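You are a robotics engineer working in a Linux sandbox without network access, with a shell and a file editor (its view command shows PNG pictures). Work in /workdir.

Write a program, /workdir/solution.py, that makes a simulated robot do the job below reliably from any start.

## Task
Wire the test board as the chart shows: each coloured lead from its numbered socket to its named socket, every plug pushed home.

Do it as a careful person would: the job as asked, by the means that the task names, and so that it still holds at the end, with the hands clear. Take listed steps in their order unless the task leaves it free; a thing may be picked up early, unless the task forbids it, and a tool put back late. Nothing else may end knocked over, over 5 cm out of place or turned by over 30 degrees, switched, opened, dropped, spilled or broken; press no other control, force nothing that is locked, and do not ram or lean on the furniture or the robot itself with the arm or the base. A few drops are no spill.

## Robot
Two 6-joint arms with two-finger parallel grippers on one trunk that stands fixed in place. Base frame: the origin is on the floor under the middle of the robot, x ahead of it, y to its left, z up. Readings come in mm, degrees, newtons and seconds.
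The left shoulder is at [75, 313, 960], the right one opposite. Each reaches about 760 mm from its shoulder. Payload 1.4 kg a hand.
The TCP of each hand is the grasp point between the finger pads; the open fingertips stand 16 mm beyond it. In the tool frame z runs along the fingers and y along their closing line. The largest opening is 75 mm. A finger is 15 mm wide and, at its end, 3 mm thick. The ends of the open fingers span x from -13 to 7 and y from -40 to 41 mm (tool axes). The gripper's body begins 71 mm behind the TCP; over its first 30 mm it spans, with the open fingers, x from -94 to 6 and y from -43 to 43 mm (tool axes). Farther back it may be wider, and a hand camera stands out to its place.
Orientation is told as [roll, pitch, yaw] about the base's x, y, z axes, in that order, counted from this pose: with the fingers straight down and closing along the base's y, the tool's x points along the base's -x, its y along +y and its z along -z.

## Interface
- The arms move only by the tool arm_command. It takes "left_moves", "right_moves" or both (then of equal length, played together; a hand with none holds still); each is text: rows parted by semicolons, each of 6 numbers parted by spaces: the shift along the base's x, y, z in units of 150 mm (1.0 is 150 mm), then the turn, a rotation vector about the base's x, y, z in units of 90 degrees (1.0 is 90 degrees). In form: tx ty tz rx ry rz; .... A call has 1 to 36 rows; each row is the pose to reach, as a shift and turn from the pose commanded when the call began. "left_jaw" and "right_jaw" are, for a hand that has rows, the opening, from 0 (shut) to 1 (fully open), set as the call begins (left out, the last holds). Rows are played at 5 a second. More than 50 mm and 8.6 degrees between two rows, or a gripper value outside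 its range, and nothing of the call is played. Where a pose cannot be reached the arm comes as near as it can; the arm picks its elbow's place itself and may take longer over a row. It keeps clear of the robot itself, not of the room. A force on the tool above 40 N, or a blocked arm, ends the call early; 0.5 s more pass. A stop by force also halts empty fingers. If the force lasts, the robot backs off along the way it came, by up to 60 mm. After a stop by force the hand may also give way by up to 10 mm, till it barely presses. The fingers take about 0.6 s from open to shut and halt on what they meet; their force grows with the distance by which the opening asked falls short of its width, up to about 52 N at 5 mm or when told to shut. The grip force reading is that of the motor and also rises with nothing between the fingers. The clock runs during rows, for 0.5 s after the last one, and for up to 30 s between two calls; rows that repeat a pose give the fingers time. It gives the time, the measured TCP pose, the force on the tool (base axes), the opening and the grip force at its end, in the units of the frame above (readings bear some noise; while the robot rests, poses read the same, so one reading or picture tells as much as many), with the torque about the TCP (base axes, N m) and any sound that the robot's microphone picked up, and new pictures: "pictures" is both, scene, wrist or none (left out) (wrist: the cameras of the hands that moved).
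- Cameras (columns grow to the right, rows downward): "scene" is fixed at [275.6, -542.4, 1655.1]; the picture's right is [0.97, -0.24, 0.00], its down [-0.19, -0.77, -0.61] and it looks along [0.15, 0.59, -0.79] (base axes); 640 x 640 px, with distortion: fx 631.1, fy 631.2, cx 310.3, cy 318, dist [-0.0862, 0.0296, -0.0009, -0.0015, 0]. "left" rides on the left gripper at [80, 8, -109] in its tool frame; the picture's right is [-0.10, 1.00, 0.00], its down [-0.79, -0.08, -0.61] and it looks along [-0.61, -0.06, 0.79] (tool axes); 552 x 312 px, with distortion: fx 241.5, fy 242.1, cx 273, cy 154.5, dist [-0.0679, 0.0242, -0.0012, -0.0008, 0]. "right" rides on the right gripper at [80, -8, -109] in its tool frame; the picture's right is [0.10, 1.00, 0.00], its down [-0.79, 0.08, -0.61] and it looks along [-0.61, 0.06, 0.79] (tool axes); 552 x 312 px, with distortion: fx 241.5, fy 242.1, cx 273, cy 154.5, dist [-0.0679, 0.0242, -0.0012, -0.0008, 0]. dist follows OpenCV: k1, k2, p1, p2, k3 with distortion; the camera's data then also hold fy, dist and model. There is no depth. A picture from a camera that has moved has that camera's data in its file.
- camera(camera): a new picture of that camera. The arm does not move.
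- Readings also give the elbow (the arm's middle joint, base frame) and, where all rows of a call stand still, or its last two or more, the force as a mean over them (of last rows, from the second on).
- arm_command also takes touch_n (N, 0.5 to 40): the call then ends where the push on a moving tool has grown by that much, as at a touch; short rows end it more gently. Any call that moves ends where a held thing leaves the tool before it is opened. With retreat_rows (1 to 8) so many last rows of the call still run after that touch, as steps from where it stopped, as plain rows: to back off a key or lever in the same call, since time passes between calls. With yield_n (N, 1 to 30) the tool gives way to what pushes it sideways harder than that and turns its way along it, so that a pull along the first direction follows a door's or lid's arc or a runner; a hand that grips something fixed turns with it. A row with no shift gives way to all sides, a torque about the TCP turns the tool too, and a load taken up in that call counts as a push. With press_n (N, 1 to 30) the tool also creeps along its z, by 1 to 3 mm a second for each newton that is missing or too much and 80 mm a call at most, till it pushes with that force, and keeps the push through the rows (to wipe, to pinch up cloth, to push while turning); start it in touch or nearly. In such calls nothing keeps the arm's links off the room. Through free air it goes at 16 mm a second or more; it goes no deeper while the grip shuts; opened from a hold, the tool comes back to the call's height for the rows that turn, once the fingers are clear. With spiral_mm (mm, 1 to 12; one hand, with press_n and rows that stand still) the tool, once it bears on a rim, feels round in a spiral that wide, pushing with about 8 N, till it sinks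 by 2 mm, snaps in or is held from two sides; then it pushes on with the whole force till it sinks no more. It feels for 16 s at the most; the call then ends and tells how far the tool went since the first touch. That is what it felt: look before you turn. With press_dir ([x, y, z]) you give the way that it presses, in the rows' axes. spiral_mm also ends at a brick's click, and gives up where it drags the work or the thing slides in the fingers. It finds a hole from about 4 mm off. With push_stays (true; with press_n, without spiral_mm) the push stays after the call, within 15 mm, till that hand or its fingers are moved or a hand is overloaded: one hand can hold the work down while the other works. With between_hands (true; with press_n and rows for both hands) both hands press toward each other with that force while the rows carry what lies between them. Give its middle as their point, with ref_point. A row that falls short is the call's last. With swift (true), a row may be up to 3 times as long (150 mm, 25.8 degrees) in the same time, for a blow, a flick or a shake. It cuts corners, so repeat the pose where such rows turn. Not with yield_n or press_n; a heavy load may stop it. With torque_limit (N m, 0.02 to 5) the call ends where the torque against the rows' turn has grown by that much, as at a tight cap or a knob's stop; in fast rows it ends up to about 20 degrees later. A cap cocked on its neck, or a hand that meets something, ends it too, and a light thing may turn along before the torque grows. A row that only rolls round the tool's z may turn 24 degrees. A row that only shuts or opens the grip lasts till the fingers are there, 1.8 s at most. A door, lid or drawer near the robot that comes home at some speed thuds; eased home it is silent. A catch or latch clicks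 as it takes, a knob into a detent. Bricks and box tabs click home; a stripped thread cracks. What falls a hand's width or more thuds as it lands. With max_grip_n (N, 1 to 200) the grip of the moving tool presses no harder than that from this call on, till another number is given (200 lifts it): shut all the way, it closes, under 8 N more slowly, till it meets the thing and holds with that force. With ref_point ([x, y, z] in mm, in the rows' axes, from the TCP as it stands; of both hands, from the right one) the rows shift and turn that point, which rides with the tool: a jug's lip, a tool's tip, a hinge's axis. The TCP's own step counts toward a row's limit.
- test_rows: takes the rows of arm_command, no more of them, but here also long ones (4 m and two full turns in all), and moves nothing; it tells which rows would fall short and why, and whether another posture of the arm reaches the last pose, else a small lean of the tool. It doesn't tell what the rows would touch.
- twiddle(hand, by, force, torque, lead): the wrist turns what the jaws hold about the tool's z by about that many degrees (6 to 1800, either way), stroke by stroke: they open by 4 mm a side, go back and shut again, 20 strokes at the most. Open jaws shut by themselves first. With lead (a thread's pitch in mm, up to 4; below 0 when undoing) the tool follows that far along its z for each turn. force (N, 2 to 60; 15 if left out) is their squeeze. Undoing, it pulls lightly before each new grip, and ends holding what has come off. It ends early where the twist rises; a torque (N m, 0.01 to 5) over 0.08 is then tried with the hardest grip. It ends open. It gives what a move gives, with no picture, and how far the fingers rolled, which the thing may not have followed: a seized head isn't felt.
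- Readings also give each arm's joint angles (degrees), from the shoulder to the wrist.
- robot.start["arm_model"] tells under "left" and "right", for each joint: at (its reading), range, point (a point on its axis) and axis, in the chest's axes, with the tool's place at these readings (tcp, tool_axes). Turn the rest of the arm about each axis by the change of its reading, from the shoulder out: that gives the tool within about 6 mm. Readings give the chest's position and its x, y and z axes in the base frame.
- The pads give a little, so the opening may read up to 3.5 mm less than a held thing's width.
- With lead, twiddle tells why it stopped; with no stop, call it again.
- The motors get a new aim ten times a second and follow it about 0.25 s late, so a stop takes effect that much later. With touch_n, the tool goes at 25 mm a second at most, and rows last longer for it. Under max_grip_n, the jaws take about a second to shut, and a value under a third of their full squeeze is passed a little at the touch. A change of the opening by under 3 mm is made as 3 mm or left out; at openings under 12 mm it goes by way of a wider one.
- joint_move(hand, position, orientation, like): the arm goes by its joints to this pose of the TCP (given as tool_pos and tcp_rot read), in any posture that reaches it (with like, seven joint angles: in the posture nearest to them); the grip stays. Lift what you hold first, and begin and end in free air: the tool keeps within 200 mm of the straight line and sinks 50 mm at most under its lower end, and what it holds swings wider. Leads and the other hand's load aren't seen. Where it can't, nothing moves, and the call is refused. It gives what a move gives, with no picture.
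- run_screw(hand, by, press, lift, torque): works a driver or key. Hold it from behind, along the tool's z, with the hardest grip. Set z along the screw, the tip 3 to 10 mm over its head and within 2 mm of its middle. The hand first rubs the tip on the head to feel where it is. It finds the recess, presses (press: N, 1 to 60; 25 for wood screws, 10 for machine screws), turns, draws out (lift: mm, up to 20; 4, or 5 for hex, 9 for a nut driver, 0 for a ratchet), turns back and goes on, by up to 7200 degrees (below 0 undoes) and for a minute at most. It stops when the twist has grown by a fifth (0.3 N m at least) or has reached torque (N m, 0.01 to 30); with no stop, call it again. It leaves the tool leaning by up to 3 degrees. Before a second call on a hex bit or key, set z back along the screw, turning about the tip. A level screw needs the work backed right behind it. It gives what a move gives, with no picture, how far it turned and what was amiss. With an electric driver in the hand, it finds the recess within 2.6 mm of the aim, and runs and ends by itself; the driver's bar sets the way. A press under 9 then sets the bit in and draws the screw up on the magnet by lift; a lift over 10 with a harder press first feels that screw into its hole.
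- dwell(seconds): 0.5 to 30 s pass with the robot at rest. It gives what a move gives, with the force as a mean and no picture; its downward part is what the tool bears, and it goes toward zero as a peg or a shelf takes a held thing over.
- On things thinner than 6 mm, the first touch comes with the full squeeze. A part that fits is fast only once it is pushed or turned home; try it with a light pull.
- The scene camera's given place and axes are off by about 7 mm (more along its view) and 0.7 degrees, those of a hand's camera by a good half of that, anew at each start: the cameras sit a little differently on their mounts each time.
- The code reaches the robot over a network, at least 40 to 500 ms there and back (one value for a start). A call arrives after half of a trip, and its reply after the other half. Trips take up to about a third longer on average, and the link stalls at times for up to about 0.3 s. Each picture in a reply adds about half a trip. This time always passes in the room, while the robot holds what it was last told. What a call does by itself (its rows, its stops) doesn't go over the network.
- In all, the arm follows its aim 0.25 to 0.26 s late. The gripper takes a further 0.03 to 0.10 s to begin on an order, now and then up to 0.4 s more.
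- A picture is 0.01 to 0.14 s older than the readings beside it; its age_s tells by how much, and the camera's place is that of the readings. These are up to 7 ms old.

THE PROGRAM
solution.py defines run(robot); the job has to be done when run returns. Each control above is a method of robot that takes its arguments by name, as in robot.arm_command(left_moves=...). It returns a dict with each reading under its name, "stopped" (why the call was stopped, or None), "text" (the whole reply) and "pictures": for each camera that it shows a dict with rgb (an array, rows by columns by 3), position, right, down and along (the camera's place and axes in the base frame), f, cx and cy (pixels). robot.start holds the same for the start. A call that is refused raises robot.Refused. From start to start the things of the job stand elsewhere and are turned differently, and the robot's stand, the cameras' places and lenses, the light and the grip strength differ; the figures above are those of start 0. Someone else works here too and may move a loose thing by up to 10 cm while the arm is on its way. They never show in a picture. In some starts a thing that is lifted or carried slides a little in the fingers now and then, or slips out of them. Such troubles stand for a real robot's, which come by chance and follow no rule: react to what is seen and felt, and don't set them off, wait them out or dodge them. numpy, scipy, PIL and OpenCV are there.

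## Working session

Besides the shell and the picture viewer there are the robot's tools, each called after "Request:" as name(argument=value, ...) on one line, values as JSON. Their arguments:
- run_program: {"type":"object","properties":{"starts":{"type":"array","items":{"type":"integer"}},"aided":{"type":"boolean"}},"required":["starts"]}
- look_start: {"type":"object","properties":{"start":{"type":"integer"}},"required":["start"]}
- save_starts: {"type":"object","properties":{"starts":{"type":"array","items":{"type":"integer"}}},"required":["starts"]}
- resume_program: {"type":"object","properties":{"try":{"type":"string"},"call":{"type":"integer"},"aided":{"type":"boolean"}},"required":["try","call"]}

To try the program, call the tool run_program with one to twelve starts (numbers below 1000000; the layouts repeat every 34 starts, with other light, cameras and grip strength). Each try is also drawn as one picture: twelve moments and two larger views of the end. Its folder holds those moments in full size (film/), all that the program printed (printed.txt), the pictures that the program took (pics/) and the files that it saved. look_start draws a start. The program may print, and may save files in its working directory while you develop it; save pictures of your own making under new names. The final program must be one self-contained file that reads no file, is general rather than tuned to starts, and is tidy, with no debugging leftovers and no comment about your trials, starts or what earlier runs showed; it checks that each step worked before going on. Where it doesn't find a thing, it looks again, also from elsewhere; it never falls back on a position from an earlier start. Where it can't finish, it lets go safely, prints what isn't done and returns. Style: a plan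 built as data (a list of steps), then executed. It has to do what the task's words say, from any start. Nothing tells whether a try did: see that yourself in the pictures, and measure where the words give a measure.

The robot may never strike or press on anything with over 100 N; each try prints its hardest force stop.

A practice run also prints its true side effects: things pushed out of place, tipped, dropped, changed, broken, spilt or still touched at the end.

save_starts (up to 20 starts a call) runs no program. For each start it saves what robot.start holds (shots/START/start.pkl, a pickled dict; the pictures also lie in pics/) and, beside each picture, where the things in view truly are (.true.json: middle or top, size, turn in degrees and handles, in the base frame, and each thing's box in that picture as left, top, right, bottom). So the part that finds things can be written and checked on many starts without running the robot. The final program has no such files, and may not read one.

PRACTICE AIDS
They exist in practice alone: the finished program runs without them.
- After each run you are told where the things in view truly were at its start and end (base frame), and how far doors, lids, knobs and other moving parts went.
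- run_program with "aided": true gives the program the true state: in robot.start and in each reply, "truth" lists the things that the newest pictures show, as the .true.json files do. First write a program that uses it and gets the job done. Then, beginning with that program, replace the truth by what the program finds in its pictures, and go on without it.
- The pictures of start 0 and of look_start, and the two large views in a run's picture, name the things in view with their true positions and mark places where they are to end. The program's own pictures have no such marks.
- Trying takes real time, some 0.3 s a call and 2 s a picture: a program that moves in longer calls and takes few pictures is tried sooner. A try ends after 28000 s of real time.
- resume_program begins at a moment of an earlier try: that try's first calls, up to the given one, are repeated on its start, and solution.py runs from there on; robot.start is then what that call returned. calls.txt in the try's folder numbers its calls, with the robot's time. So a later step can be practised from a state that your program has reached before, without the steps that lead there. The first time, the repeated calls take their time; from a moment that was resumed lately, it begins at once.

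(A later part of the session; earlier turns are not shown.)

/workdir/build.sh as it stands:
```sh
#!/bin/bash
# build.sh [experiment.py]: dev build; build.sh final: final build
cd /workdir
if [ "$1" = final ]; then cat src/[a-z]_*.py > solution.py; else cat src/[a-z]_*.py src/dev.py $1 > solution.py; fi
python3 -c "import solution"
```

```bash
cd /workdir && cat exp.py && ./build.sh exp.py && wc -l src/*.py solution.py
```

```text
MAXFAIL=4
   200 src/a_base.py
   271 src/b_fit.py
   279 src/c_see.py
   243 src/d_motion.py
   138 src/dev.py
    99 src/e_survey.py
   204 src/f_job.py
   177 src/g_pick.py
   190 src/h_pass.py
   280 src/i_plug.py
   136 src/j_plan.py
  2218 solution.py
  4435 total
```

Request:
run_program(starts=[1,4,6,19], aided=true)

```text
start 1: the program ran to its end; ended at 1146 s after 561 calls; force stops 0; side effects: none; picture: runs/042_start1/film.png
truly, at the start (base frame, mm): red lead middle [363.0, -308.0, 743.0]; red plug middle [350.0, -208.0, 747.0], turned -5.0 degrees; red plug middle [392.0, -211.0, 747.0], turned -5.0 degrees; green lead middle [460.0, 391.0, 743.0]; green plug middle [436.0, 293.0, 747.0], turned 179.0 degrees; green plug middle [478.0, 292.0, 747.0], turned 179.0 degrees; blue lead middle [559.0, -296.0, 743.0]; blue plug middle [514.0, -206.0, 747.0], turned 15.0 degrees; blue plug middle [555.0, -196.0, 747.0], turned 15.0 degrees; orange lead middle [280.0, 297.0, 743.0]; orange plug middle [257.0, 199.0, 747.0], turned 179.0 degrees; orange plug middle [299.0, 198.0, 747.0], turned 179.0 degrees; purple lead middle [665.0, 363.0, 743.0]; purple plug middle [619.0, 273.0, 747.0], turned 165.0 degrees; purple plug middle [659.0, 262.0, 747.0], turned 165.0 degrees; brown lead middle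 [455.0, -292.0, 743.0]
truly, at the end (base frame, mm): red lead middle [363.0, -308.0, 743.0]; red plug middle [350.0, -208.0, 747.0], turned -5.0 degrees; red plug middle [392.0, -211.0, 747.0], turned -5.0 degrees; green lead middle [437.0, 143.0, 800.0]; green plug middle [474.0, 207.0, 789.0], turned 89.0 degrees; blue lead middle [559.0, -296.0, 743.0]; blue plug middle [514.0, -206.0, 747.0], turned 15.0 degrees; blue plug middle [555.0, -196.0, 747.0], turned 15.0 degrees; orange lead middle [450.0, 89.0, 807.0]; orange plug middle [474.0, 165.0, 788.0], turned 90.0 degrees; orange plug middle [379.0, 81.0, 788.0], turned 90.0 degrees; purple lead middle [411.0, -28.0, 814.0]; purple plug middle [474.0, -3.0, 788.0], turned 89.0 degrees; purple plug middle [379.0, 39.0, 788.0], turned 89.0 degrees; brown lead middle [455.0, -292.0, 743.0]; brown plug middle [429.0, -194.0, 747.0], turned 3.0 degrees

start 4: the program ran to its end; ended at 1814 s after 895 calls; force stops 0; side effects: none; picture: runs/042_start4/film.png
truly, at the start (base frame, mm): red lead middle [316.0, -214.0, 743.0]; red plug middle [287.0, -117.0, 747.0], turned 4.0 degrees; red plug middle [329.0, -114.0, 747.0], turned 4.0 degrees; green lead middle [388.0, 521.0, 743.0]; green plug middle [373.0, 421.0, 747.0], turned -178.0 degrees; green plug middle [415.0, 425.0, 747.0], turned -176.0 degrees; blue lead middle [486.0, -224.0, 743.0]; blue plug middle [459.0, -127.0, 747.0], turned 4.0 degrees; blue plug middle [501.0, -124.0, 747.0], turned 4.0 degrees; orange lead middle [218.0, 534.0, 743.0]; orange plug middle [204.0, 434.0, 747.0], turned -176.0 degrees; orange plug middle [246.0, 437.0, 747.0], turned -176.0 degrees; purple lead middle [467.0, 499.0,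 743.0]; purple plug middle [504.0, 404.0, 747.0], turned -146.0 degrees; purple plug middle [538.0, 428.0, 747.0], turned -147.0 degrees; brown lead middle [385.0, -177.0, 743.0]
truly, at the end (base frame, mm): red lead middle [409.0, 496.0, 762.0]; red plug middle [440.0, 572.0, 757.0], turned -120.0 degrees; red plug middle [330.0, 436.0, 750.0], turned 167.0 degrees; green lead middle [349.0, 477.0, 751.0]; green plug middle [428.0, 520.0, 753.0], turned 22.0 degrees; green plug middle [435.0, 496.0, 748.0], turned 75.0 degrees; blue lead middle [486.0, -224.0, 743.0]; blue plug middle [459.0, -127.0, 747.0], turned 4.0 degrees; blue plug middle [501.0, -124.0, 747.0], turned 4.0 degrees; orange lead middle [377.0, 204.0, 790.0]; orange plug middle [329.0, 181.0, 788.0], turned 90.0 degrees; orange plug middle [424.0, 265.0, 788.0], turned 90.0 degrees; purple lead middle [367.0, 83.0, 789.0]; purple plug middle [329.0, 139.0, 788.0], turned 89.0 degrees; purple plug middle [424.0, 98.0, 788.0], turned 90.0 degrees; brown lead middle [388.0, 88.0, 805.0]

start 6: the program ran to its end; ended at 730 s after 388 calls; force stops 0; side effects: none; picture: runs/042_start6/film.png
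truly, at the start (base frame, mm): red lead middle [341.0, -261.0, 746.0]; red plug middle [327.0, -167.0, 747.0], turned -8.0 degrees; red plug middle [374.0, -159.0, 747.0], turned -12.0 degrees; green lead middle [533.0, 349.0, 744.0]; green plug middle [533.0, 246.0, 747.0], turned -172.0 degrees; green plug middle [572.0, 259.0, 747.0], turned -168.0 degrees; blue lead middle [658.0, -327.0, 743.0]; blue plug middle [613.0, -237.0, 747.0], turned 15.0 degrees; blue plug middle [654.0, -226.0, 747.0], turned 15.0 degrees; orange lead middle [351.0, 374.0, 743.0]; orange plug middle [331.0, 275.0, 747.0], turned -179.0 degrees; orange plug middle [373.0, 275.0, 747.0], turned -179.0 degrees; purple lead middle [774.0, 319.0, 743.0]; purple plug middle [739.0, 224.0, 747.0], turned 172.0 degrees; purple plug middle [781.0, 218.0, 747.0], turned 172.0 degrees; brown lead middle [548.0, -343.0, 743.0]
truly, at the end (base frame, mm): red lead middle [341.0, -261.0, 746.0]; red plug middle [327.0, -167.0, 747.0], turned -8.0 degrees; red plug middle [374.0, -159.0, 747.0], turned -12.0 degrees; green lead middle [524.0, 152.0, 807.0]; green plug middle [479.0, 115.0, 788.0], turned 91.0 degrees; green plug middle [574.0, 157.0, 788.0], turned 90.0 degrees; blue lead middle [658.0, -327.0, 743.0]; blue plug middle [613.0, -237.0, 747.0], turned 15.0 degrees; blue plug middle [654.0, -226.0, 747.0], turned 15.0 degrees; orange lead middle [541.0, 46.0, 794.0]; orange plug middle [479.0, 32.0, 788.0], turned 89.0 degrees; orange plug middle [574.0, 115.0, 788.0], turned 90.0 degrees; purple lead middle [774.0, 319.0, 743.0]; purple plug middle [739.0, 224.0, 747.0], turned 172.0 degrees; purple plug middle [781.0, 218.0, 747.0], turned 172.0 degrees; brown lead middle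 [548.0, -343.0, 743.0]

start 19: the program ran to its end; ended at 2396 s after 1250 calls; force stops 1, the hardest at 43 N; side effects: none; picture: runs/042_start19/film.png
truly, at the start (base frame, mm): red lead middle [379.0, -262.0, 745.0]; red plug middle [371.0, -161.0, 747.0], turned -4.0 degrees; red plug middle [391.0, -167.0, 747.0], turned 6.0 degrees; green lead middle [476.0, 404.0, 743.0]; green plug middle [441.0, 310.0, 747.0], turned 172.0 degrees; green plug middle [483.0, 304.0, 747.0], turned 172.0 degrees; blue lead middle [581.0, -252.0, 743.0]; blue plug middle [537.0, -162.0, 747.0], turned 14.0 degrees; blue plug middle [577.0, -151.0, 747.0], turned 14.0 degrees; orange lead middle [294.0, 383.0, 743.0]; orange plug middle [267.0, 286.0, 747.0], turned 176.0 degrees; orange plug middle [309.0, 283.0, 747.0], turned 176.0 degrees; purple lead middle [622.0, 396.0, 743.0]; purple plug middle [549.0, 326.0, 747.0], turned 146.0 degrees; purple plug middle [584.0, 302.0, 747.0], turned 146.0 degrees; brown lead middle [417.0, -305.0, 743.0]
truly, at the end (base frame, mm): red lead middle [471.0, 183.0, 822.0]; red plug middle [474.0, 123.0, 788.0], turned -90.0 degrees; green lead middle [417.0, 148.0, 829.0]; green plug middle [474.0, 207.0, 788.0], turned 90.0 degrees; blue lead middle [458.0, 119.0, 812.0]; blue plug middle [474.0, 81.0, 788.0], turned -90.0 degrees; orange lead middle [393.0, 130.0, 810.0]; orange plug middle [379.0, 81.0, 788.0], turned 90.0 degrees; orange plug middle [474.0, 165.0, 788.0], turned 90.0 degrees; purple lead middle [424.0, -4.0, 833.0]; purple plug middle [473.0, -3.0, 789.0], turned 90.0 degrees; purple plug middle [379.0, 39.0, 788.0], turned -89.0 degrees; brown lead middle [466.0, -3.0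, 826.0]; brown plug middle [474.0, -86.0, 789.0], turned 91.0 degrees; brown plug middle [379.0, -3.0, 788.0], turned 91.0 degrees; white lead middle [376.0, 8.0, 812.0]
```

```bash
cd /workdir && for s in 1 4 6 19; do echo "== $s"; ./S 042_start$s 200 | grep -iE "fail|error|Trace|inspect|not done" | head -20; done; cat S K
```

```text
== 1
== 4
== 6
== 19
#!/bin/bash
# S run [n]: step summary of a run
grep -E '^(KEEP|STEPFAIL|END|FAILED)' /workdir/runs/$1/log.txt | awk '/^KEEP/{ if($3!=c){printf "\n%s(%s):",$3,substr($4,1,1); c=$3}; printf " %s@%s",substr($2,1,4),$6; next} /^STEPFAIL/{gsub(/[][\047,]/,""); n=NF; printf "!%s<%s>",$n=="move"?$(n-1)".move":$n,substr($4" "$5" "$6" "$7,1,14); next} {print}' | cut -c1-${2:-420}
#!/bin/bash
# K run call [tail n] [regex] [width]: the log of the step that began at that call
awk -v c=$2 '/^KEEP/{on=($6==c)} on' /workdir/runs/$1/log.txt | grep -v '\[\]$' | grep -vE '^ *(~|\^|File|Traceback|raise|$)' | grep -E "${4:-.}" | tail -n ${3:-30} | sed -E 's/\.0([],) ])/\1/g; s/, / /g; s/ plug.//g; s/[()\x27]//g; s/^ +//; s/ +$//; s/ [0-9.]+s / /; s/ t [0-9.]+ / /' | cut -c1-${5:-170}
```

```bash
cd /workdir && cat src/a_base.py src/d_motion.py src/f_job.py
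```

```text
"""Wires the test board as its chart shows.

Lengths are in mm, angles in degrees, forces in N, all in the robot's base frame unless told.
"""
import itertools
import time
from collections import defaultdict, namedtuple
from contextlib import suppress

import cv2
import numpy as np
from scipy.optimize import least_squares, linear_sum_assignment
from scipy.spatial.transform import Rotation
from scipy.special import ndtr

HANDS = ("left", "right")
SIDE = {"left": 1, "right": -1}
OTHER = {"left": "right", "right": "left"}
UP = np.array([0.0, 0.0, 1.0])
TABLE_Z = 740.0

Pose = namedtuple("Pose", "p R")


class Failed(Exception):
    """A step did not do what it should."""


# ---------------------------------------------------------------- geometry

def unit(v):
    v = np.asarray(v, float)
    return v / np.maximum(np.linalg.norm(v, axis=-1, keepdims=True), 1e-9)


def dist(a, b=0.0):
    return np.linalg.norm(np.asarray(a, float) - b, axis=-1)


def wrap(angle, period=360.0):
    return (angle + period / 2) % period - period / 2


def heading(v):
    return np.degrees(np.arctan2(v[1], v[0]))


def rx(a):
    c, s = np.cos(np.radians(a)), np.sin(np.radians(a))
    return np.array([[1, 0, 0], [0, c, -s], [0, s, c]])


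def ry(a):
    c, s = np.cos(np.radians(a)), np.sin(np.radians(a))
    return np.array([[c, 0, s], [0, 1, 0], [-s, 0, c]])


def rz(a):
    c, s = np.cos(np.radians(a)), np.sin(np.radians(a))
    return np.array([[c, -s, 0], [s, c, 0], [0, 0, 1]])


def rotvec(R):
    return Rotation.from_matrix(R).as_rotvec()


def rotmat(v):
    return Rotation.from_rotvec(v).as_matrix()


def angle_of(R):
    return np.degrees(np.arccos(np.clip((np.trace(R) - 1) / 2, -1, 1)))


def place(pose, points):
    """Points given in the frame of a pose, in the outer frame."""
    return pose.p + np.asarray(points, float) @ pose.R.T


def compose(a, b):
    return Pose(a.p + a.R @ b.p, a.R @ b.R)


def inverse(a):
    return Pose(-a.R.T @ a.p, a.R.T)


def shifted(pose, by):
    return Pose(pose.p + by, pose.R)


DOWN = np.diag([-1.0, 1.0, -1.0])


def pointing(yaw, tilt):
    """Tool axes with the fingers raised by tilt from straight down toward yaw, camera below."""
    return rz(yaw) @ ry(-tilt) @ DOWN


# ---------------------------------------------------------------- the arms

JOINT_RANGE = np.array([[-148, 173], [-88, 118], [14, 175], [-88, 88], [2, 178], [-118, 118]], float)
JOINT_STIFFNESS = np.array([200.0, 400.0, 200.0, 15.0, 15.0, 15.0])  # N m per radian
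UPPER_ARM, FOREARM, WRIST_DROP = 264.0, np.array([245.0, 0.0, 60.0]), 74.0
WRIST_TO_TCP = np.array([44.0, 0.0, 166.3])


def shoulder(hand):
    return np.array([60.0, 300.0 * SIDE[hand], 960.0])


def forward(hand, q):
    """The tool's pose, and each joint's axis and place, at joint angles q."""
    s = SIDE[hand]
    swing = rz(-s * q[0])
    p2 = shoulder(hand) + 20 * swing[:, 0]
    p3 = p2 + UPPER_ARM * (swing @ ry(q[1]))[:, 2]
    p4 = p3 + swing @ ry(q[1] + q[2] - 90) @ FOREARM
    r4 = swing @ ry(q[1] + q[2] + q[3] - 180)
    wrist = p4 - WRIST_DROP * r4[:, 2]
    r5 = r4 @ rx(s * (q[4] - 90))
    R = r5 @ rz(s * q[5]) @ DOWN
    axes = np.array([-s * UP, swing[:, 1], swing[:, 1], swing[:, 1], s * r4[:, 0], s * r5[:, 2]])
    return Pose(wrist + R @ WRIST_TO_TCP, R), axes, np.array([shoulder(hand), p2, p3, p4, wrist, wrist])


def joints(hand, pose):
    """Joint angles for a tool pose, and a number above 0 if it is too far away."""
    s = SIDE[hand]
    d = pose.p - pose.R @ WRIST_TO_TCP - shoulder(hand)
    azimuth = heading(d)
    m = rz(-azimuth) @ pose.R @ DOWN
    pitch = -np.arctan2(m[0, 2], m[2, 2])
    lean, roll = np.degrees([-np.arcsin(np.clip(m[1, 2], -1, 1)), np.arctan2(m[1, 0], m[1, 1])])
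    r = np.hypot(d[0], d[1]) - 20 - WRIST_DROP * np.sin(pitch)
    z = d[2] + WRIST_DROP * np.cos(pitch)
    fore = dist(FOREARM)
    cosine = (r * r + z * z - UPPER_ARM ** 2 - fore ** 2) / (2 * UPPER_ARM * fore)
    bend = np.arccos(np.clip(cosine, -1, 1))
    q2 = np.degrees(np.arctan2(r, z) - np.arctan2(fore * np.sin(bend), UPPER_ARM + fore * np.cos(bend)))
    q3 = np.degrees(bend + np.arctan2(FOREARM[2], FOREARM[0]))
    q = np.array([-s * azimuth, q2, q3, 180 - np.degrees(pitch) - q2 - q3, 90 + s * lean, s * roll])
    return q, max(cosine - 1, 0.0)


# ---------------------------------------------------------------- pictures

class View:
    """One picture with its camera."""

    def __init__(self, picture, pose, white=None):
        self.pose, self.white = pose, white
        self.rgb = np.asarray(picture["rgb"], np.float32)
        self.focal = np.array([picture["f"], picture.get("fy", picture["f"])], float)
        self.centre = np.array([picture["cx"], picture["cy"]], float)
        self.dist = np.asarray(picture.get("dist", np.zeros(5)), float)
        self.covered = np.zeros(self.rgb.shape[:2], np.uint8)

    def pixels(self, points):
        """Where points show; those behind or far beside the camera land outside the picture."""
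        c = (np.asarray(points, float) - self.pose.p) @ self.pose.R
        depth = np.maximum(c[..., 2], 1e-3)
        x, y = np.clip(c[..., 0] / depth, -2, 2), np.clip(c[..., 1] / depth, -2, 2)
        k1, k2, p1, p2, k3 = self.dist
        r2 = x * x + y * y
        gain = 1 + r2 * (k1 + r2 * (k2 + r2 * k3))
        u = x * gain + 2 * p1 * x * y + p2 * (r2 + 2 * x * x)
        v = y * gain + p1 * (r2 + 2 * y * y) + 2 * p2 * x * y
        return np.stack([u, v], -1) * self.focal + self.centre

    def rays(self, pixels):
        pixels = np.asarray(pixels, float)
        K = np.array([[self.focal[0], 0, self.centre[0]], [0, self.focal[1], self.centre[1]], [0, 0, 1]])
        flat = cv2.undistortPoints(pixels.reshape(-1, 1, 2), K, self.dist)[:, 0]
        return unit(np.c_[flat, np.ones(len(flat))] @ self.pose.R.T).reshape(pixels.shape[:-1] + (3,))

    def inside(self, pixels, margin=0.0):
        size = np.array(self.rgb.shape[1::-1])
        return ((pixels >= margin) & (pixels <= size - 1 - margin)).all(-1)

    def cover(self, corners):
        """Leaves out the part of the picture that a solid with these corners covers."""
        cv2.fillConvexPoly(self.covered, cv2.convexHull(self.pixels(corners).round().astype(np.int32)), 1)

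    def cover_box(self, frame, low, high):
        corners = place(frame, np.stack(np.meshgrid(*np.linspace(low, high, 7).T), -1).reshape(-1, 3))
        near = self.inside(self.pixels(corners), -100)
        if near.any():
            self.cover(corners[near])

    def shows(self, pixels):
        return self.inside(pixels, 1) & (self.sample(pixels, self.covered) == 0)

    def sample(self, pixels, image=None):
        image = self.rgb if image is None else image
        flat = np.asarray(pixels, np.float32).reshape(-1, 2)
        grid = np.zeros((len(flat) // 1024 + 1, 1024, 2), np.float32)
        grid.reshape(-1, 2)[:len(flat)] = flat
        values = cv2.remap(image, grid, None, cv2.INTER_LINEAR, borderMode=cv2.BORDER_REPLICATE)
        return values.reshape((-1,) + image.shape[2:])[:len(flat)].reshape(pixels.shape[:-1] + image.shape[2:])


# ---------------------------------------------------------------- motion

# Balls (x, y, z, radius) that cover the gripper in the tool's frame; a finger's y counts from its pad.
FINGER_BALLS = np.array([(-2, 1.5, 9, 7.5), (-6, 3, -4, 11), (-11, 6, -20, 16), (-14, 10, -44, 22), (-42, 8, -46, 17),
                         (-72, 8, -58, 18)], float)
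PALM_BALLS = np.array([(x, y, -82, 30) for x in (-18, -70) for y in (-22, 22)] +
                      [(-44, 0, -120, 35), (-44, 0, -166, 42), (92, 0, -120, 22), (55, 0, -112, 12), (20, 0, -110, 15)], float)
WORLD = Pose(np.zeros(3), np.eye(3))
FURNITURE = {"table": (WORLD, (-500, -2000, 0), (2000, 2000, TABLE_Z)), "stand": (WORLD, (-500, -480, 840), (150, 480, 900))}
CLEAR = 25.0


def between(hand, start, goal, part, by_joints):
    if by_joints:
        first, last = joints(hand, start)[0], joints(hand, goal)[0]
        return forward(hand, first + (last - first) * part)[0]
    return Pose(start.p + (goal.p - start.p) * part, rotmat(rotvec(goal.R @ start.R.T) * part) @ start.R)


def gap(first, second):
    return (dist(first[:, None, :3], second[:, :3]) - first[:, 3:] - second[:, 3]).min()


class Arm:
    """What is known of one arm: its joint offsets, its flex under its weight, its camera's mount, its load."""

    def __init__(self, hand):
        self.hand = hand
        self.offset, self.flex = np.zeros(6), np.zeros(6)
        self.mount = self.seen_mount = self.white = None
        self.hanging = np.zeros(3)  # from the fingers to the free end of a lead

    def balls(self, pose, width):
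        """Balls that cover the arm and the lead that hangs from it."""
        _, axes, (_, upper, elbow, fore, wrist, _) = forward(self.hand, joints(self.hand, pose)[0])
        motor = SIDE[self.hand] * axes[4]
        finger = FINGER_BALLS + [0, width / 2, 0, 0]
        gripper = np.r_[finger, finger * [1, -1, 1, 1], PALM_BALLS]
        parts = np.linspace(0, 1, 6)[:, None]
        links = np.r_[upper + parts[1:] * (elbow - upper), elbow + parts * (fore - elbow),
                      [(fore + wrist) / 2 + 35 * motor, wrist + 68 * motor]]
        lead = pose.p + np.arange(dist(self.hanging), 70, -30)[:, None] * unit(self.hanging)
        return np.r_[np.c_[place(pose, gripper[:, :3]), gripper[:, 3]], np.c_[links, [48] * 5 + [53] * 5 + [50, 50, 44]],
                     np.c_[lead, np.full(len(lead), 15)]]

    def slip(self, q):
        """How far the joints truly are beyond their readings."""
        tool, axes, places = forward(self.hand, q)
        lever = (axes * np.cross(place(tool, [0, 0, -120]) - places, -UP)).sum(1)
        return self.offset + self.flex * lever / 300

    def true(self, read):
        q = joints(self.hand, read)[0]
        return forward(self.hand, q + self.slip(q))[0]

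    def command(self, pose):
        q = joints(self.hand, pose)[0]
        return forward(self.hand, q - self.slip(q - self.offset))[0]

    def room(self, *poses):
        """The least room left to a joint's limit at these poses; below 0 if one is out of reach."""
        least = np.inf
        for pose in poses:
            q, excess = joints(self.hand, pose)
            q = q - self.offset
            least = min(least, (q - JOINT_RANGE[:, 0]).min(), (JOINT_RANGE[:, 1] - q).min(), -50 * excess or np.inf)
        return least


class Arms:
    """Drives both arms. Poses given and returned are true ones, as far as the arms' errors are known."""

    def __init__(self, robot):
        self.robot = robot
        self.readings = dict(robot.start)
        self.arm = {hand: Arm(hand) for hand in HANDS}
        self.sent = {hand: self.read(hand) for hand in HANDS}
        self.adrift = set()  # hands whose aim is in doubt since a stop
        self.boxes = dict(FURNITURE)
        self.slack = lambda poses: np.inf  # of whatever ties the hands
        self.chance = np.random.default_rng(0)

    def read(self, hand):
        turn = Rotation.from_euler("xyz", self.readings[hand + "_tcp_rot"], degrees=True)
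        return Pose(np.array(self.readings[hand + "_tool_pos"], float), turn.as_matrix() @ DOWN)

    def pose(self, hand):
        return self.arm[hand].true(self.read(hand))

    def aim(self, hand):
        return self.arm[hand].true(self.sent[hand])

    def width(self, hand):
        return self.readings[hand + "_gripper_width"]

    def force(self, hand):
        return np.array(self.readings[hand + "_contact_force"])

    def look(self, hand):
        reply = self.robot.camera(camera=hand)
        self.readings.update(reply)
        picture, arm = reply["pictures"][hand], self.arm[hand]
        if arm.mount is None:
            camera = Pose(np.array(picture["position"], float),
                          np.array([picture["right"], picture["down"], picture["along"]], float).T)
            arm.mount = arm.seen_mount = fit_mount([picture], compose(inverse(self.read(hand)), camera))
        view = View(picture, compose(self.pose(hand), arm.mount), arm.white)
        view.covered = hand_mask(view, self.pose(hand), self.width(hand))
        return view

    def play(self, paths, opening=None, **options):
        """Runs rows of poses, one list for each moving hand; tells whether all were played."""
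        paths = {hand: [self.arm[hand].command(pose) for pose in path] for hand, path in paths.items()}
        for first in range(0, len(next(iter(paths.values()))), 24):
            request = {}
            for hand, path in paths.items():
                start = self.sent[hand]
                rows = [np.r_[(pose.p - start.p) / 150, rotvec(pose.R @ start.R.T) / (np.pi / 2)]
                        for pose in path[first:first + 24]]
                request[hand + "_moves"] = "; ".join(" ".join(f"{v:.5f}" for v in row) for row in rows)
                if opening and hand in opening and first == 0:
                    request[hand + "_jaw"] = min(opening[hand] / OPEN, 1.0)
            try:
                reply = self.robot.arm_command(**request, **options)
            except self.robot.Refused as reason:
                raise Failed(f"a move was refused: {reason}")
            self.readings.update(reply)
            short = reply["stopped"] or "out of reach" in reply["text"]
            for hand, path in paths.items():
                self.sent[hand] = self.read(hand) if short else path[first:first + 24][-1]
            if short:
                self.adrift.update(paths)
                return False
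        return True

    def move(self, goals, by_joints=False, step=40.0, rest=0, **options):
        """Takes hands to their goals along a straight line, or evenly in their joints."""
        count = 1
        while True:
            paths = {hand: [between(hand, self.aim(hand), goal, k / count, by_joints) for k in range(count + 1)]
                     for hand, goal in goals.items()}
            excess = max(max(dist(b.p, a.p) / step, angle_of(b.R @ a.R.T) / min(7.5, step / 5))
                         for path in paths.values() for a, b in zip(path, path[1:]))
            if excess <= 1:
                return self.play({hand: path[1:] + path[-1:] * rest for hand, path in paths.items()}, **options)
            count = max(count + 1, int(count * excess))

    def margin(self, poses, nearer=None):
        """The room that is left, in mm, if hands stood at these poses: to joint limits, things and each other.

        nearer tells by how much the hands may come nearer than usual to a named box, or to each other.
        """
        nearer = nearer or {}
        least = min(4 * self.arm[hand].room(pose) for hand, pose in poses.items())
        if least < 0:
            return least - 100
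        both = {hand: poses[hand] if hand in poses else self.aim(hand) for hand in HANDS}
        least = min(least, self.slack(both))
        balls = {hand: self.arm[hand].balls(both[hand], self.width(hand)) for hand in HANDS}
        moved = np.concatenate([balls[hand] for hand in poses])
        for name, (frame, low, high) in self.boxes.items():
            local = (moved[:, :3] - frame.p) @ frame.R
            least = min(least, (dist(local, np.clip(local, low, high)) - moved[:, 3]).min() + nearer.get(name, 0))
        return min(least, gap(*balls.values()) + nearer.get("hands", 0))

    def travel(self, goals, step=40.0, rest=2, **nearer):
        """Takes hands to their goals round all obstacles."""
        def margin(poses):
            return self.margin(poses, nearer)

        def way(first, last):
            """Whether the straight way (False) or that by joints (True) is free; None if neither is."""
            length = max(dist(first[h].p, last[h].p) + 3 * angle_of(first[h].R @ last[h].R.T) for h in goals)
            parts = sorted(np.linspace(0, 1, int(length / 25) + 3), key=lambda part: abs(part - 0.5))
            for by_joints in (False, True):
                if all(margin({h: between(h, first[h], last[h], part, by_joints) for h in goals}) > need for part in parts):
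                    return by_joints
            return None

        def detours():
            yield []
            for rise in (60, 120, 200):
                yield [{hand: shifted(poses[hand], rise * UP) for hand in goals} for poses in (start, goals)]
            for size in np.linspace(0.2, 2.0, 600):
                yield [{hand: Pose(middle.p + size * self.chance.normal([0, 30 * SIDE[hand], 20], 60),
                                   rotmat(self.chance.normal(0, 0.2 * size, 3)) @ middle.R)
                        for hand in goals for middle in [between(hand, start[hand], goals[hand], part, True)]}
                       for part in np.sort(self.chance.random(self.chance.integers(1, 3)))]

        start = {hand: self.aim(hand) for hand in goals}
        need = min(CLEAR, margin(start) - 4, margin(goals) - 4)
        if margin(goals) < 0:
            raise Failed("a pose is out of reach")
        for stops in detours():
            legs = list(zip([start] + stops, stops + [goals]))
            if all(margin(stop) > need for stop in stops) and all(way(*leg) is not None for leg in legs):
                if not all(self.move(leg[1], way(*leg), step, rest * (leg[1] is goals)) for leg in legs):
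                    raise Failed("an arm was stopped on its way")
                return self.realign(goals)
        raise Failed("no free way was found")

    def realign(self, goals):
        """A stop under load leaves the robot's own aim off the one that is kept here; in free air that shows."""
        for hand in self.adrift & set(goals):
            self.adrift.remove(hand)
            self.wait(0.5)
            self.sent[hand] = self.read(hand)
            self.move({hand: goals[hand]}, rest=1)

    def best(self, options, enough=CLEAR, at_least=0.0, **nearer):
        """Of options in order of liking, each a list of hand poses, the first with enough room, else the roomiest."""
        most, choice = at_least, None
        for option in options:
            least = np.inf
            for poses in option:
                least = min(least, self.margin(poses, nearer))
                if least <= most:
                    break
            if least > most:
                most, choice = least, option
            if most >= enough:
                break
        if choice is None:
            raise Failed("no pose with room enough was found")
        return choice

    def wait(self, seconds):
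        self.readings.update(self.robot.dwell(seconds=seconds))

    def grip(self, hand, width, force=200, rows=4):
        self.play({hand: [self.aim(hand)] * rows}, opening={hand: width}, max_grip_n=force)
        return self.width(hand)

    def settle(self, hand, goal, within=0.6, tries=4):
        """Works against the joints' friction and sag until the tool reads at its goal."""
        for _ in range(tries):
            here, aim = self.pose(hand), self.aim(hand)
            if dist(goal.p, here.p) < within and angle_of(goal.R @ here.R.T) < 2 * within:
                break
            turn = rotmat(0.7 * rotvec(goal.R @ here.R.T))
            self.move({hand: Pose(aim.p + 0.9 * (goal.p - here.p), turn @ aim.R)}, rest=2)


# ---------------------------------------------------------------- holding a plug
# A hold is the plug's pose in the tool's frame. The plugging hand holds a plug by its neck, the helper by its
# front, so that one can pass it to the other. A hold by the rear only serves to pass it to the helper.

PAD_CORNERS = np.array([(5.5, 0, -15), (5.5, 0, 16), (-8, 0, 16), (-13, 0, 6), (-26.5, 0, -14.5)])
PAD = np.concatenate([np.linspace(a, b, 30) for a, b in zip(PAD_CORNERS, PAD_CORNERS[1:])])
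PAD_MIDDLE = np.array([-2.5, 0.0, 11.0])
GRIP_FORCE = 30.0
WIDE_SIDE, NARROW_SIDE = (14.3, 16.3), (12.4, 14.3)  # the opening that is read
WIDTHS = {"neck": WIDE_SIDE, "rear": (12.4, 21.0), "front": (8.5, 16.3)}


def hold_by(part, slant, depth):
    """The hold with the plug's tip slanted from the fingers toward the camera, and the fingertips depth past its axis."""
    tip = ry(slant) @ UP
    R = np.c_[[0, 1, 0], np.cross(tip, [0, 1, 0]), tip]
    past, along = PAD @ R[:, 1] * np.sign(slant), PAD @ tip
    axis = past.max() - depth
    near = np.abs(past - axis) < 3
    shoulder = along[near].min() + 5 if part == "front" else along[near].max() + 10
    return Pose(R @ [0, axis * np.sign(slant), shoulder], R)


def slant_of(hold):
    return np.degrees(np.arctan2(hold.R[0, 2], hold.R[2, 2]))


def squared(hold):
    """A hold as the shut fingers make it: the plug midway between them and flat against their pads."""
    tip = unit(hold.R[:, 2] * [1, 0, 1])
    wide = np.array([0.0, np.sign(hold.R[1, 0]), 0.0])
    return Pose(hold.p * [1, 0, 1], np.c_[wide, np.cross(tip, wide), tip])


def grasp_of(plug, hold, flip=0):
    """The tool pose that has a plug, or that plug turned by flip about its axis, in a hold."""
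    return compose(Pose(plug.p, plug.R @ rz(flip)), inverse(hold))


def pad_span(hold):
    """From where to where along a held plug, counted from its shoulder, the pads cross its axis."""
    pad = place(inverse(hold), PAD)
    off = dist(pad[:, :2])
    return np.percentile(pad[off < off.min() + 3, 2], [0, 100])


def crosswise(hold):
    """Whether the fingers are on the plug's wide faces."""
    return abs(hold.R[1, 0]) < 0.7


# ---------------------------------------------------------------- the job's state

BOARD_BOX = ((WOOD[0, 0], WOOD[0, 1], -15.0), (WOOD[1, 0], WOOD[1, 1], 55.0))
UPRIGHT = np.array([[0.0, 1.0, 0.0], [1.0, 0.0, 0.0], [0.0, 0.0, -1.0]])  # a seated plug's axes in the board's frame
CABLE_LENGTH, BEND_RADIUS = 309.0, 18.0
STRETCHED, EASED = 245.0, 215.0  # between the boots of a lead that has little slack, and some more
SHORTEST_SPAN = 170.0  # between two hands; with less, the cable winds round their fingers
CLOSE_WORK = dict(board=100, table=100, hands=100)


class Job:
    """The bench as it was found, and how far the work has got."""

    def __init__(self, arms):
        self.arms = arms
        self.board = self.chart = self.leads = None
        self.views = []  # pictures of the table
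        self.grips = {}  # for each hand that holds the lead in work: by which part of a plug
        self.holds = {}  # and how
        self.lead = None  # the lead in work
        self.seated = set()  # sockets that have their plug
        self.proud = set()  # and those among them in which it isn't quite home
        self.failures = defaultdict(list)  # for each lead, the actions that have failed
        arms.slack = self.slack

    def set_board(self, board):
        self.board = board
        self.arms.boxes["board"] = (board, *BOARD_BOX)

    def set_chart(self, chart):
        self.chart = chart
        self.arms.boxes["chart"] = (chart, *CHART_CARD)

    def board_in(self, view):
        """The board as a picture shows it, if clearly, which takes out what is left of that arm's errors."""
        seen, support = fit_board(view, self.board, 2.0)
        return seen if support > 30 else self.board

    def plug_at(self, socket):
        return compose(self.board, Pose(mouth(socket), UPRIGHT))

    def ends_in(self, lead):
        return [socket for socket in (lead.named, lead.numbered) if socket in self.seated]

    def over_board(self, point, margin=0.0):
        x, y, _ = place(inverse(self.board), point)
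        return WOOD[0, 0] - margin < x < WOOD[1, 0] + margin and abs(y) < WOOD[1, 1] + margin

    def plug_of(self, hand):
        return compose(self.arms.pose(hand), self.holds[hand])

    def boot(self, hand, pose):
        """Where the cable leaves the plug of a hand that stands at this pose."""
        return place(compose(pose, self.holds[hand]), BOOT_END * UP)

    def slack(self, poses):
        """How much of the cable is to spare with the hands at these poses, and how far a free hand is from it."""
        ends = [compose(poses[hand], hold) for hand, hold in self.holds.items()]
        ends += [self.plug_at(socket) for socket in self.ends_in(self.lead)] if ends else []
        if len(ends) < 2:
            return np.inf
        first, second = (place(end, BOOT_END * UP) for end in ends[:2])
        way = unit(second - first)
        bends = np.arccos(np.clip([-ends[0].R[:, 2] @ way, ends[1].R[:, 2] @ way], -1, 1))
        spare = CABLE_LENGTH - dist(first, second) - BEND_RADIUS * (bends - np.sin(bends)).sum()
        free = [hand for hand in HANDS if hand not in self.holds]
        if not free:
            return min(spare, dist(first, second) - SHORTEST_SPAN)
        palm = np.c_[place(poses[free[0]], PALM_BALLS[:, :3]), PALM_BALLS[:, 3]]
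        return min(spare, gap(np.c_[np.linspace(first, second, 8), np.full(8, 15)], palm))

    def has_plug(self, hand, part):
        low, high = WIDTHS[part]
        return low < self.arms.width(hand) < high

    def check_grips(self):
        for hand, part in self.grips.items():
            if not self.has_plug(hand, part):
                raise Failed(f"the plug has slipped in the {hand} hand")

    def move(self, goals, **options):
        if not self.arms.move(goals, **options):
            raise Failed("a move was stopped")
        self.check_grips()

    def travel(self, goals, step=30.0, **options):
        self.arms.travel(goals, step, **options)
        self.check_grips()

    def take(self, hand, part, plug):
        """Shuts a hand on a plug, and tells whether it has it."""
        hold = squared(compose(inverse(self.arms.pose(hand)), plug))
        width = self.arms.grip(hand, 0.0, GRIP_FORCE, 7)
        if self.has_plug(hand, part):
            on_edge = NARROW_SIDE[0] < width < NARROW_SIDE[1]
            self.grips[hand], self.holds[hand] = part, Pose(hold.p, hold.R @ rz(90 * on_edge))
        return hand in self.grips

    def let_go(self, hand, width=34.0, back=0.0):
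        self.grips.pop(hand, None)
        self.holds.pop(hand, None)
        self.arms.arm[hand].hanging = np.zeros(3)
        self.arms.grip(hand, width)
        if back:
            ways = [shifted(backed(self.arms.aim(hand), back * share), up * UP) for share in (1, 0.7, 0.4) for up in (0, 20, 40)]
            self.arms.move({hand: max(ways, key=lambda pose: min(self.arms.margin({hand: pose}, CLOSE_WORK), 10))}, step=18)

    def watch(self, hand, **doubts):
        """Looks how the plug sits in a hand, more widely if it isn't as it was; gives the picture."""
        view, tool = self.arms.look(hand), self.arms.pose(hand)
        plug = held_plug(view, tool, self.holds[hand], **doubts)
        if plug.support < 25:
            other = held_plug(view, tool, self.holds[hand], across=3.0, along=6.0, slant=20.0)
            plug = other if other.support > plug.support + 10 else plug
        if plug.support > 12:
            self.holds[hand] = Pose(plug.pose.p, plug.pose.R if crosswise(plug.pose) else squared(plug.pose).R)
        return view


def backed(pose, by):
    return shifted(pose, -by * pose.R[:, 2])


def turned(pose, angle, about):
    """A pose swung about the vertical through a point."""
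    return Pose(about + rz(angle) @ (pose.p - about), rz(angle) @ pose.R)


def facing(hand, point, turn, tilt, roll=0.0):
    """A tool pose at a point, its fingers turned by turn from straight away from the shoulder, toward the other arm."""
    return Pose(np.array(point, float), pointing(heading(point - shoulder(hand)) - SIDE[hand] * turn, tilt) @ rz(roll))


def liked(options):
    """Options that begin with their cost, the cheapest first and without it; those of endless cost are left out."""
    return [rest for cost, *rest in sorted(options, key=lambda option: option[0]) if cost < np.inf]


def strain(arms, hand, pose):
    """A cost for a pose: how near it is to the joints' limits, and how far from where the arm is."""
    room = arms.arm[hand].room(pose)
    if room < 3:
        return np.inf
    return 2 * max(25 - room, 0) + dist(joints(hand, pose)[0], joints(hand, arms.aim(hand))[0]) / 8


def reach_in(job, hand, grasp, by):
    """Goes the last of the way to a grasp, from by before it, allowing for the arm's sag."""
    arms = job.arms
    job.move({hand: shifted(grasp, arms.aim(hand).p - arms.pose(hand).p)}, step=by / 3, rest=2)
    arms.settle(hand, grasp, 1.0, 2)
```

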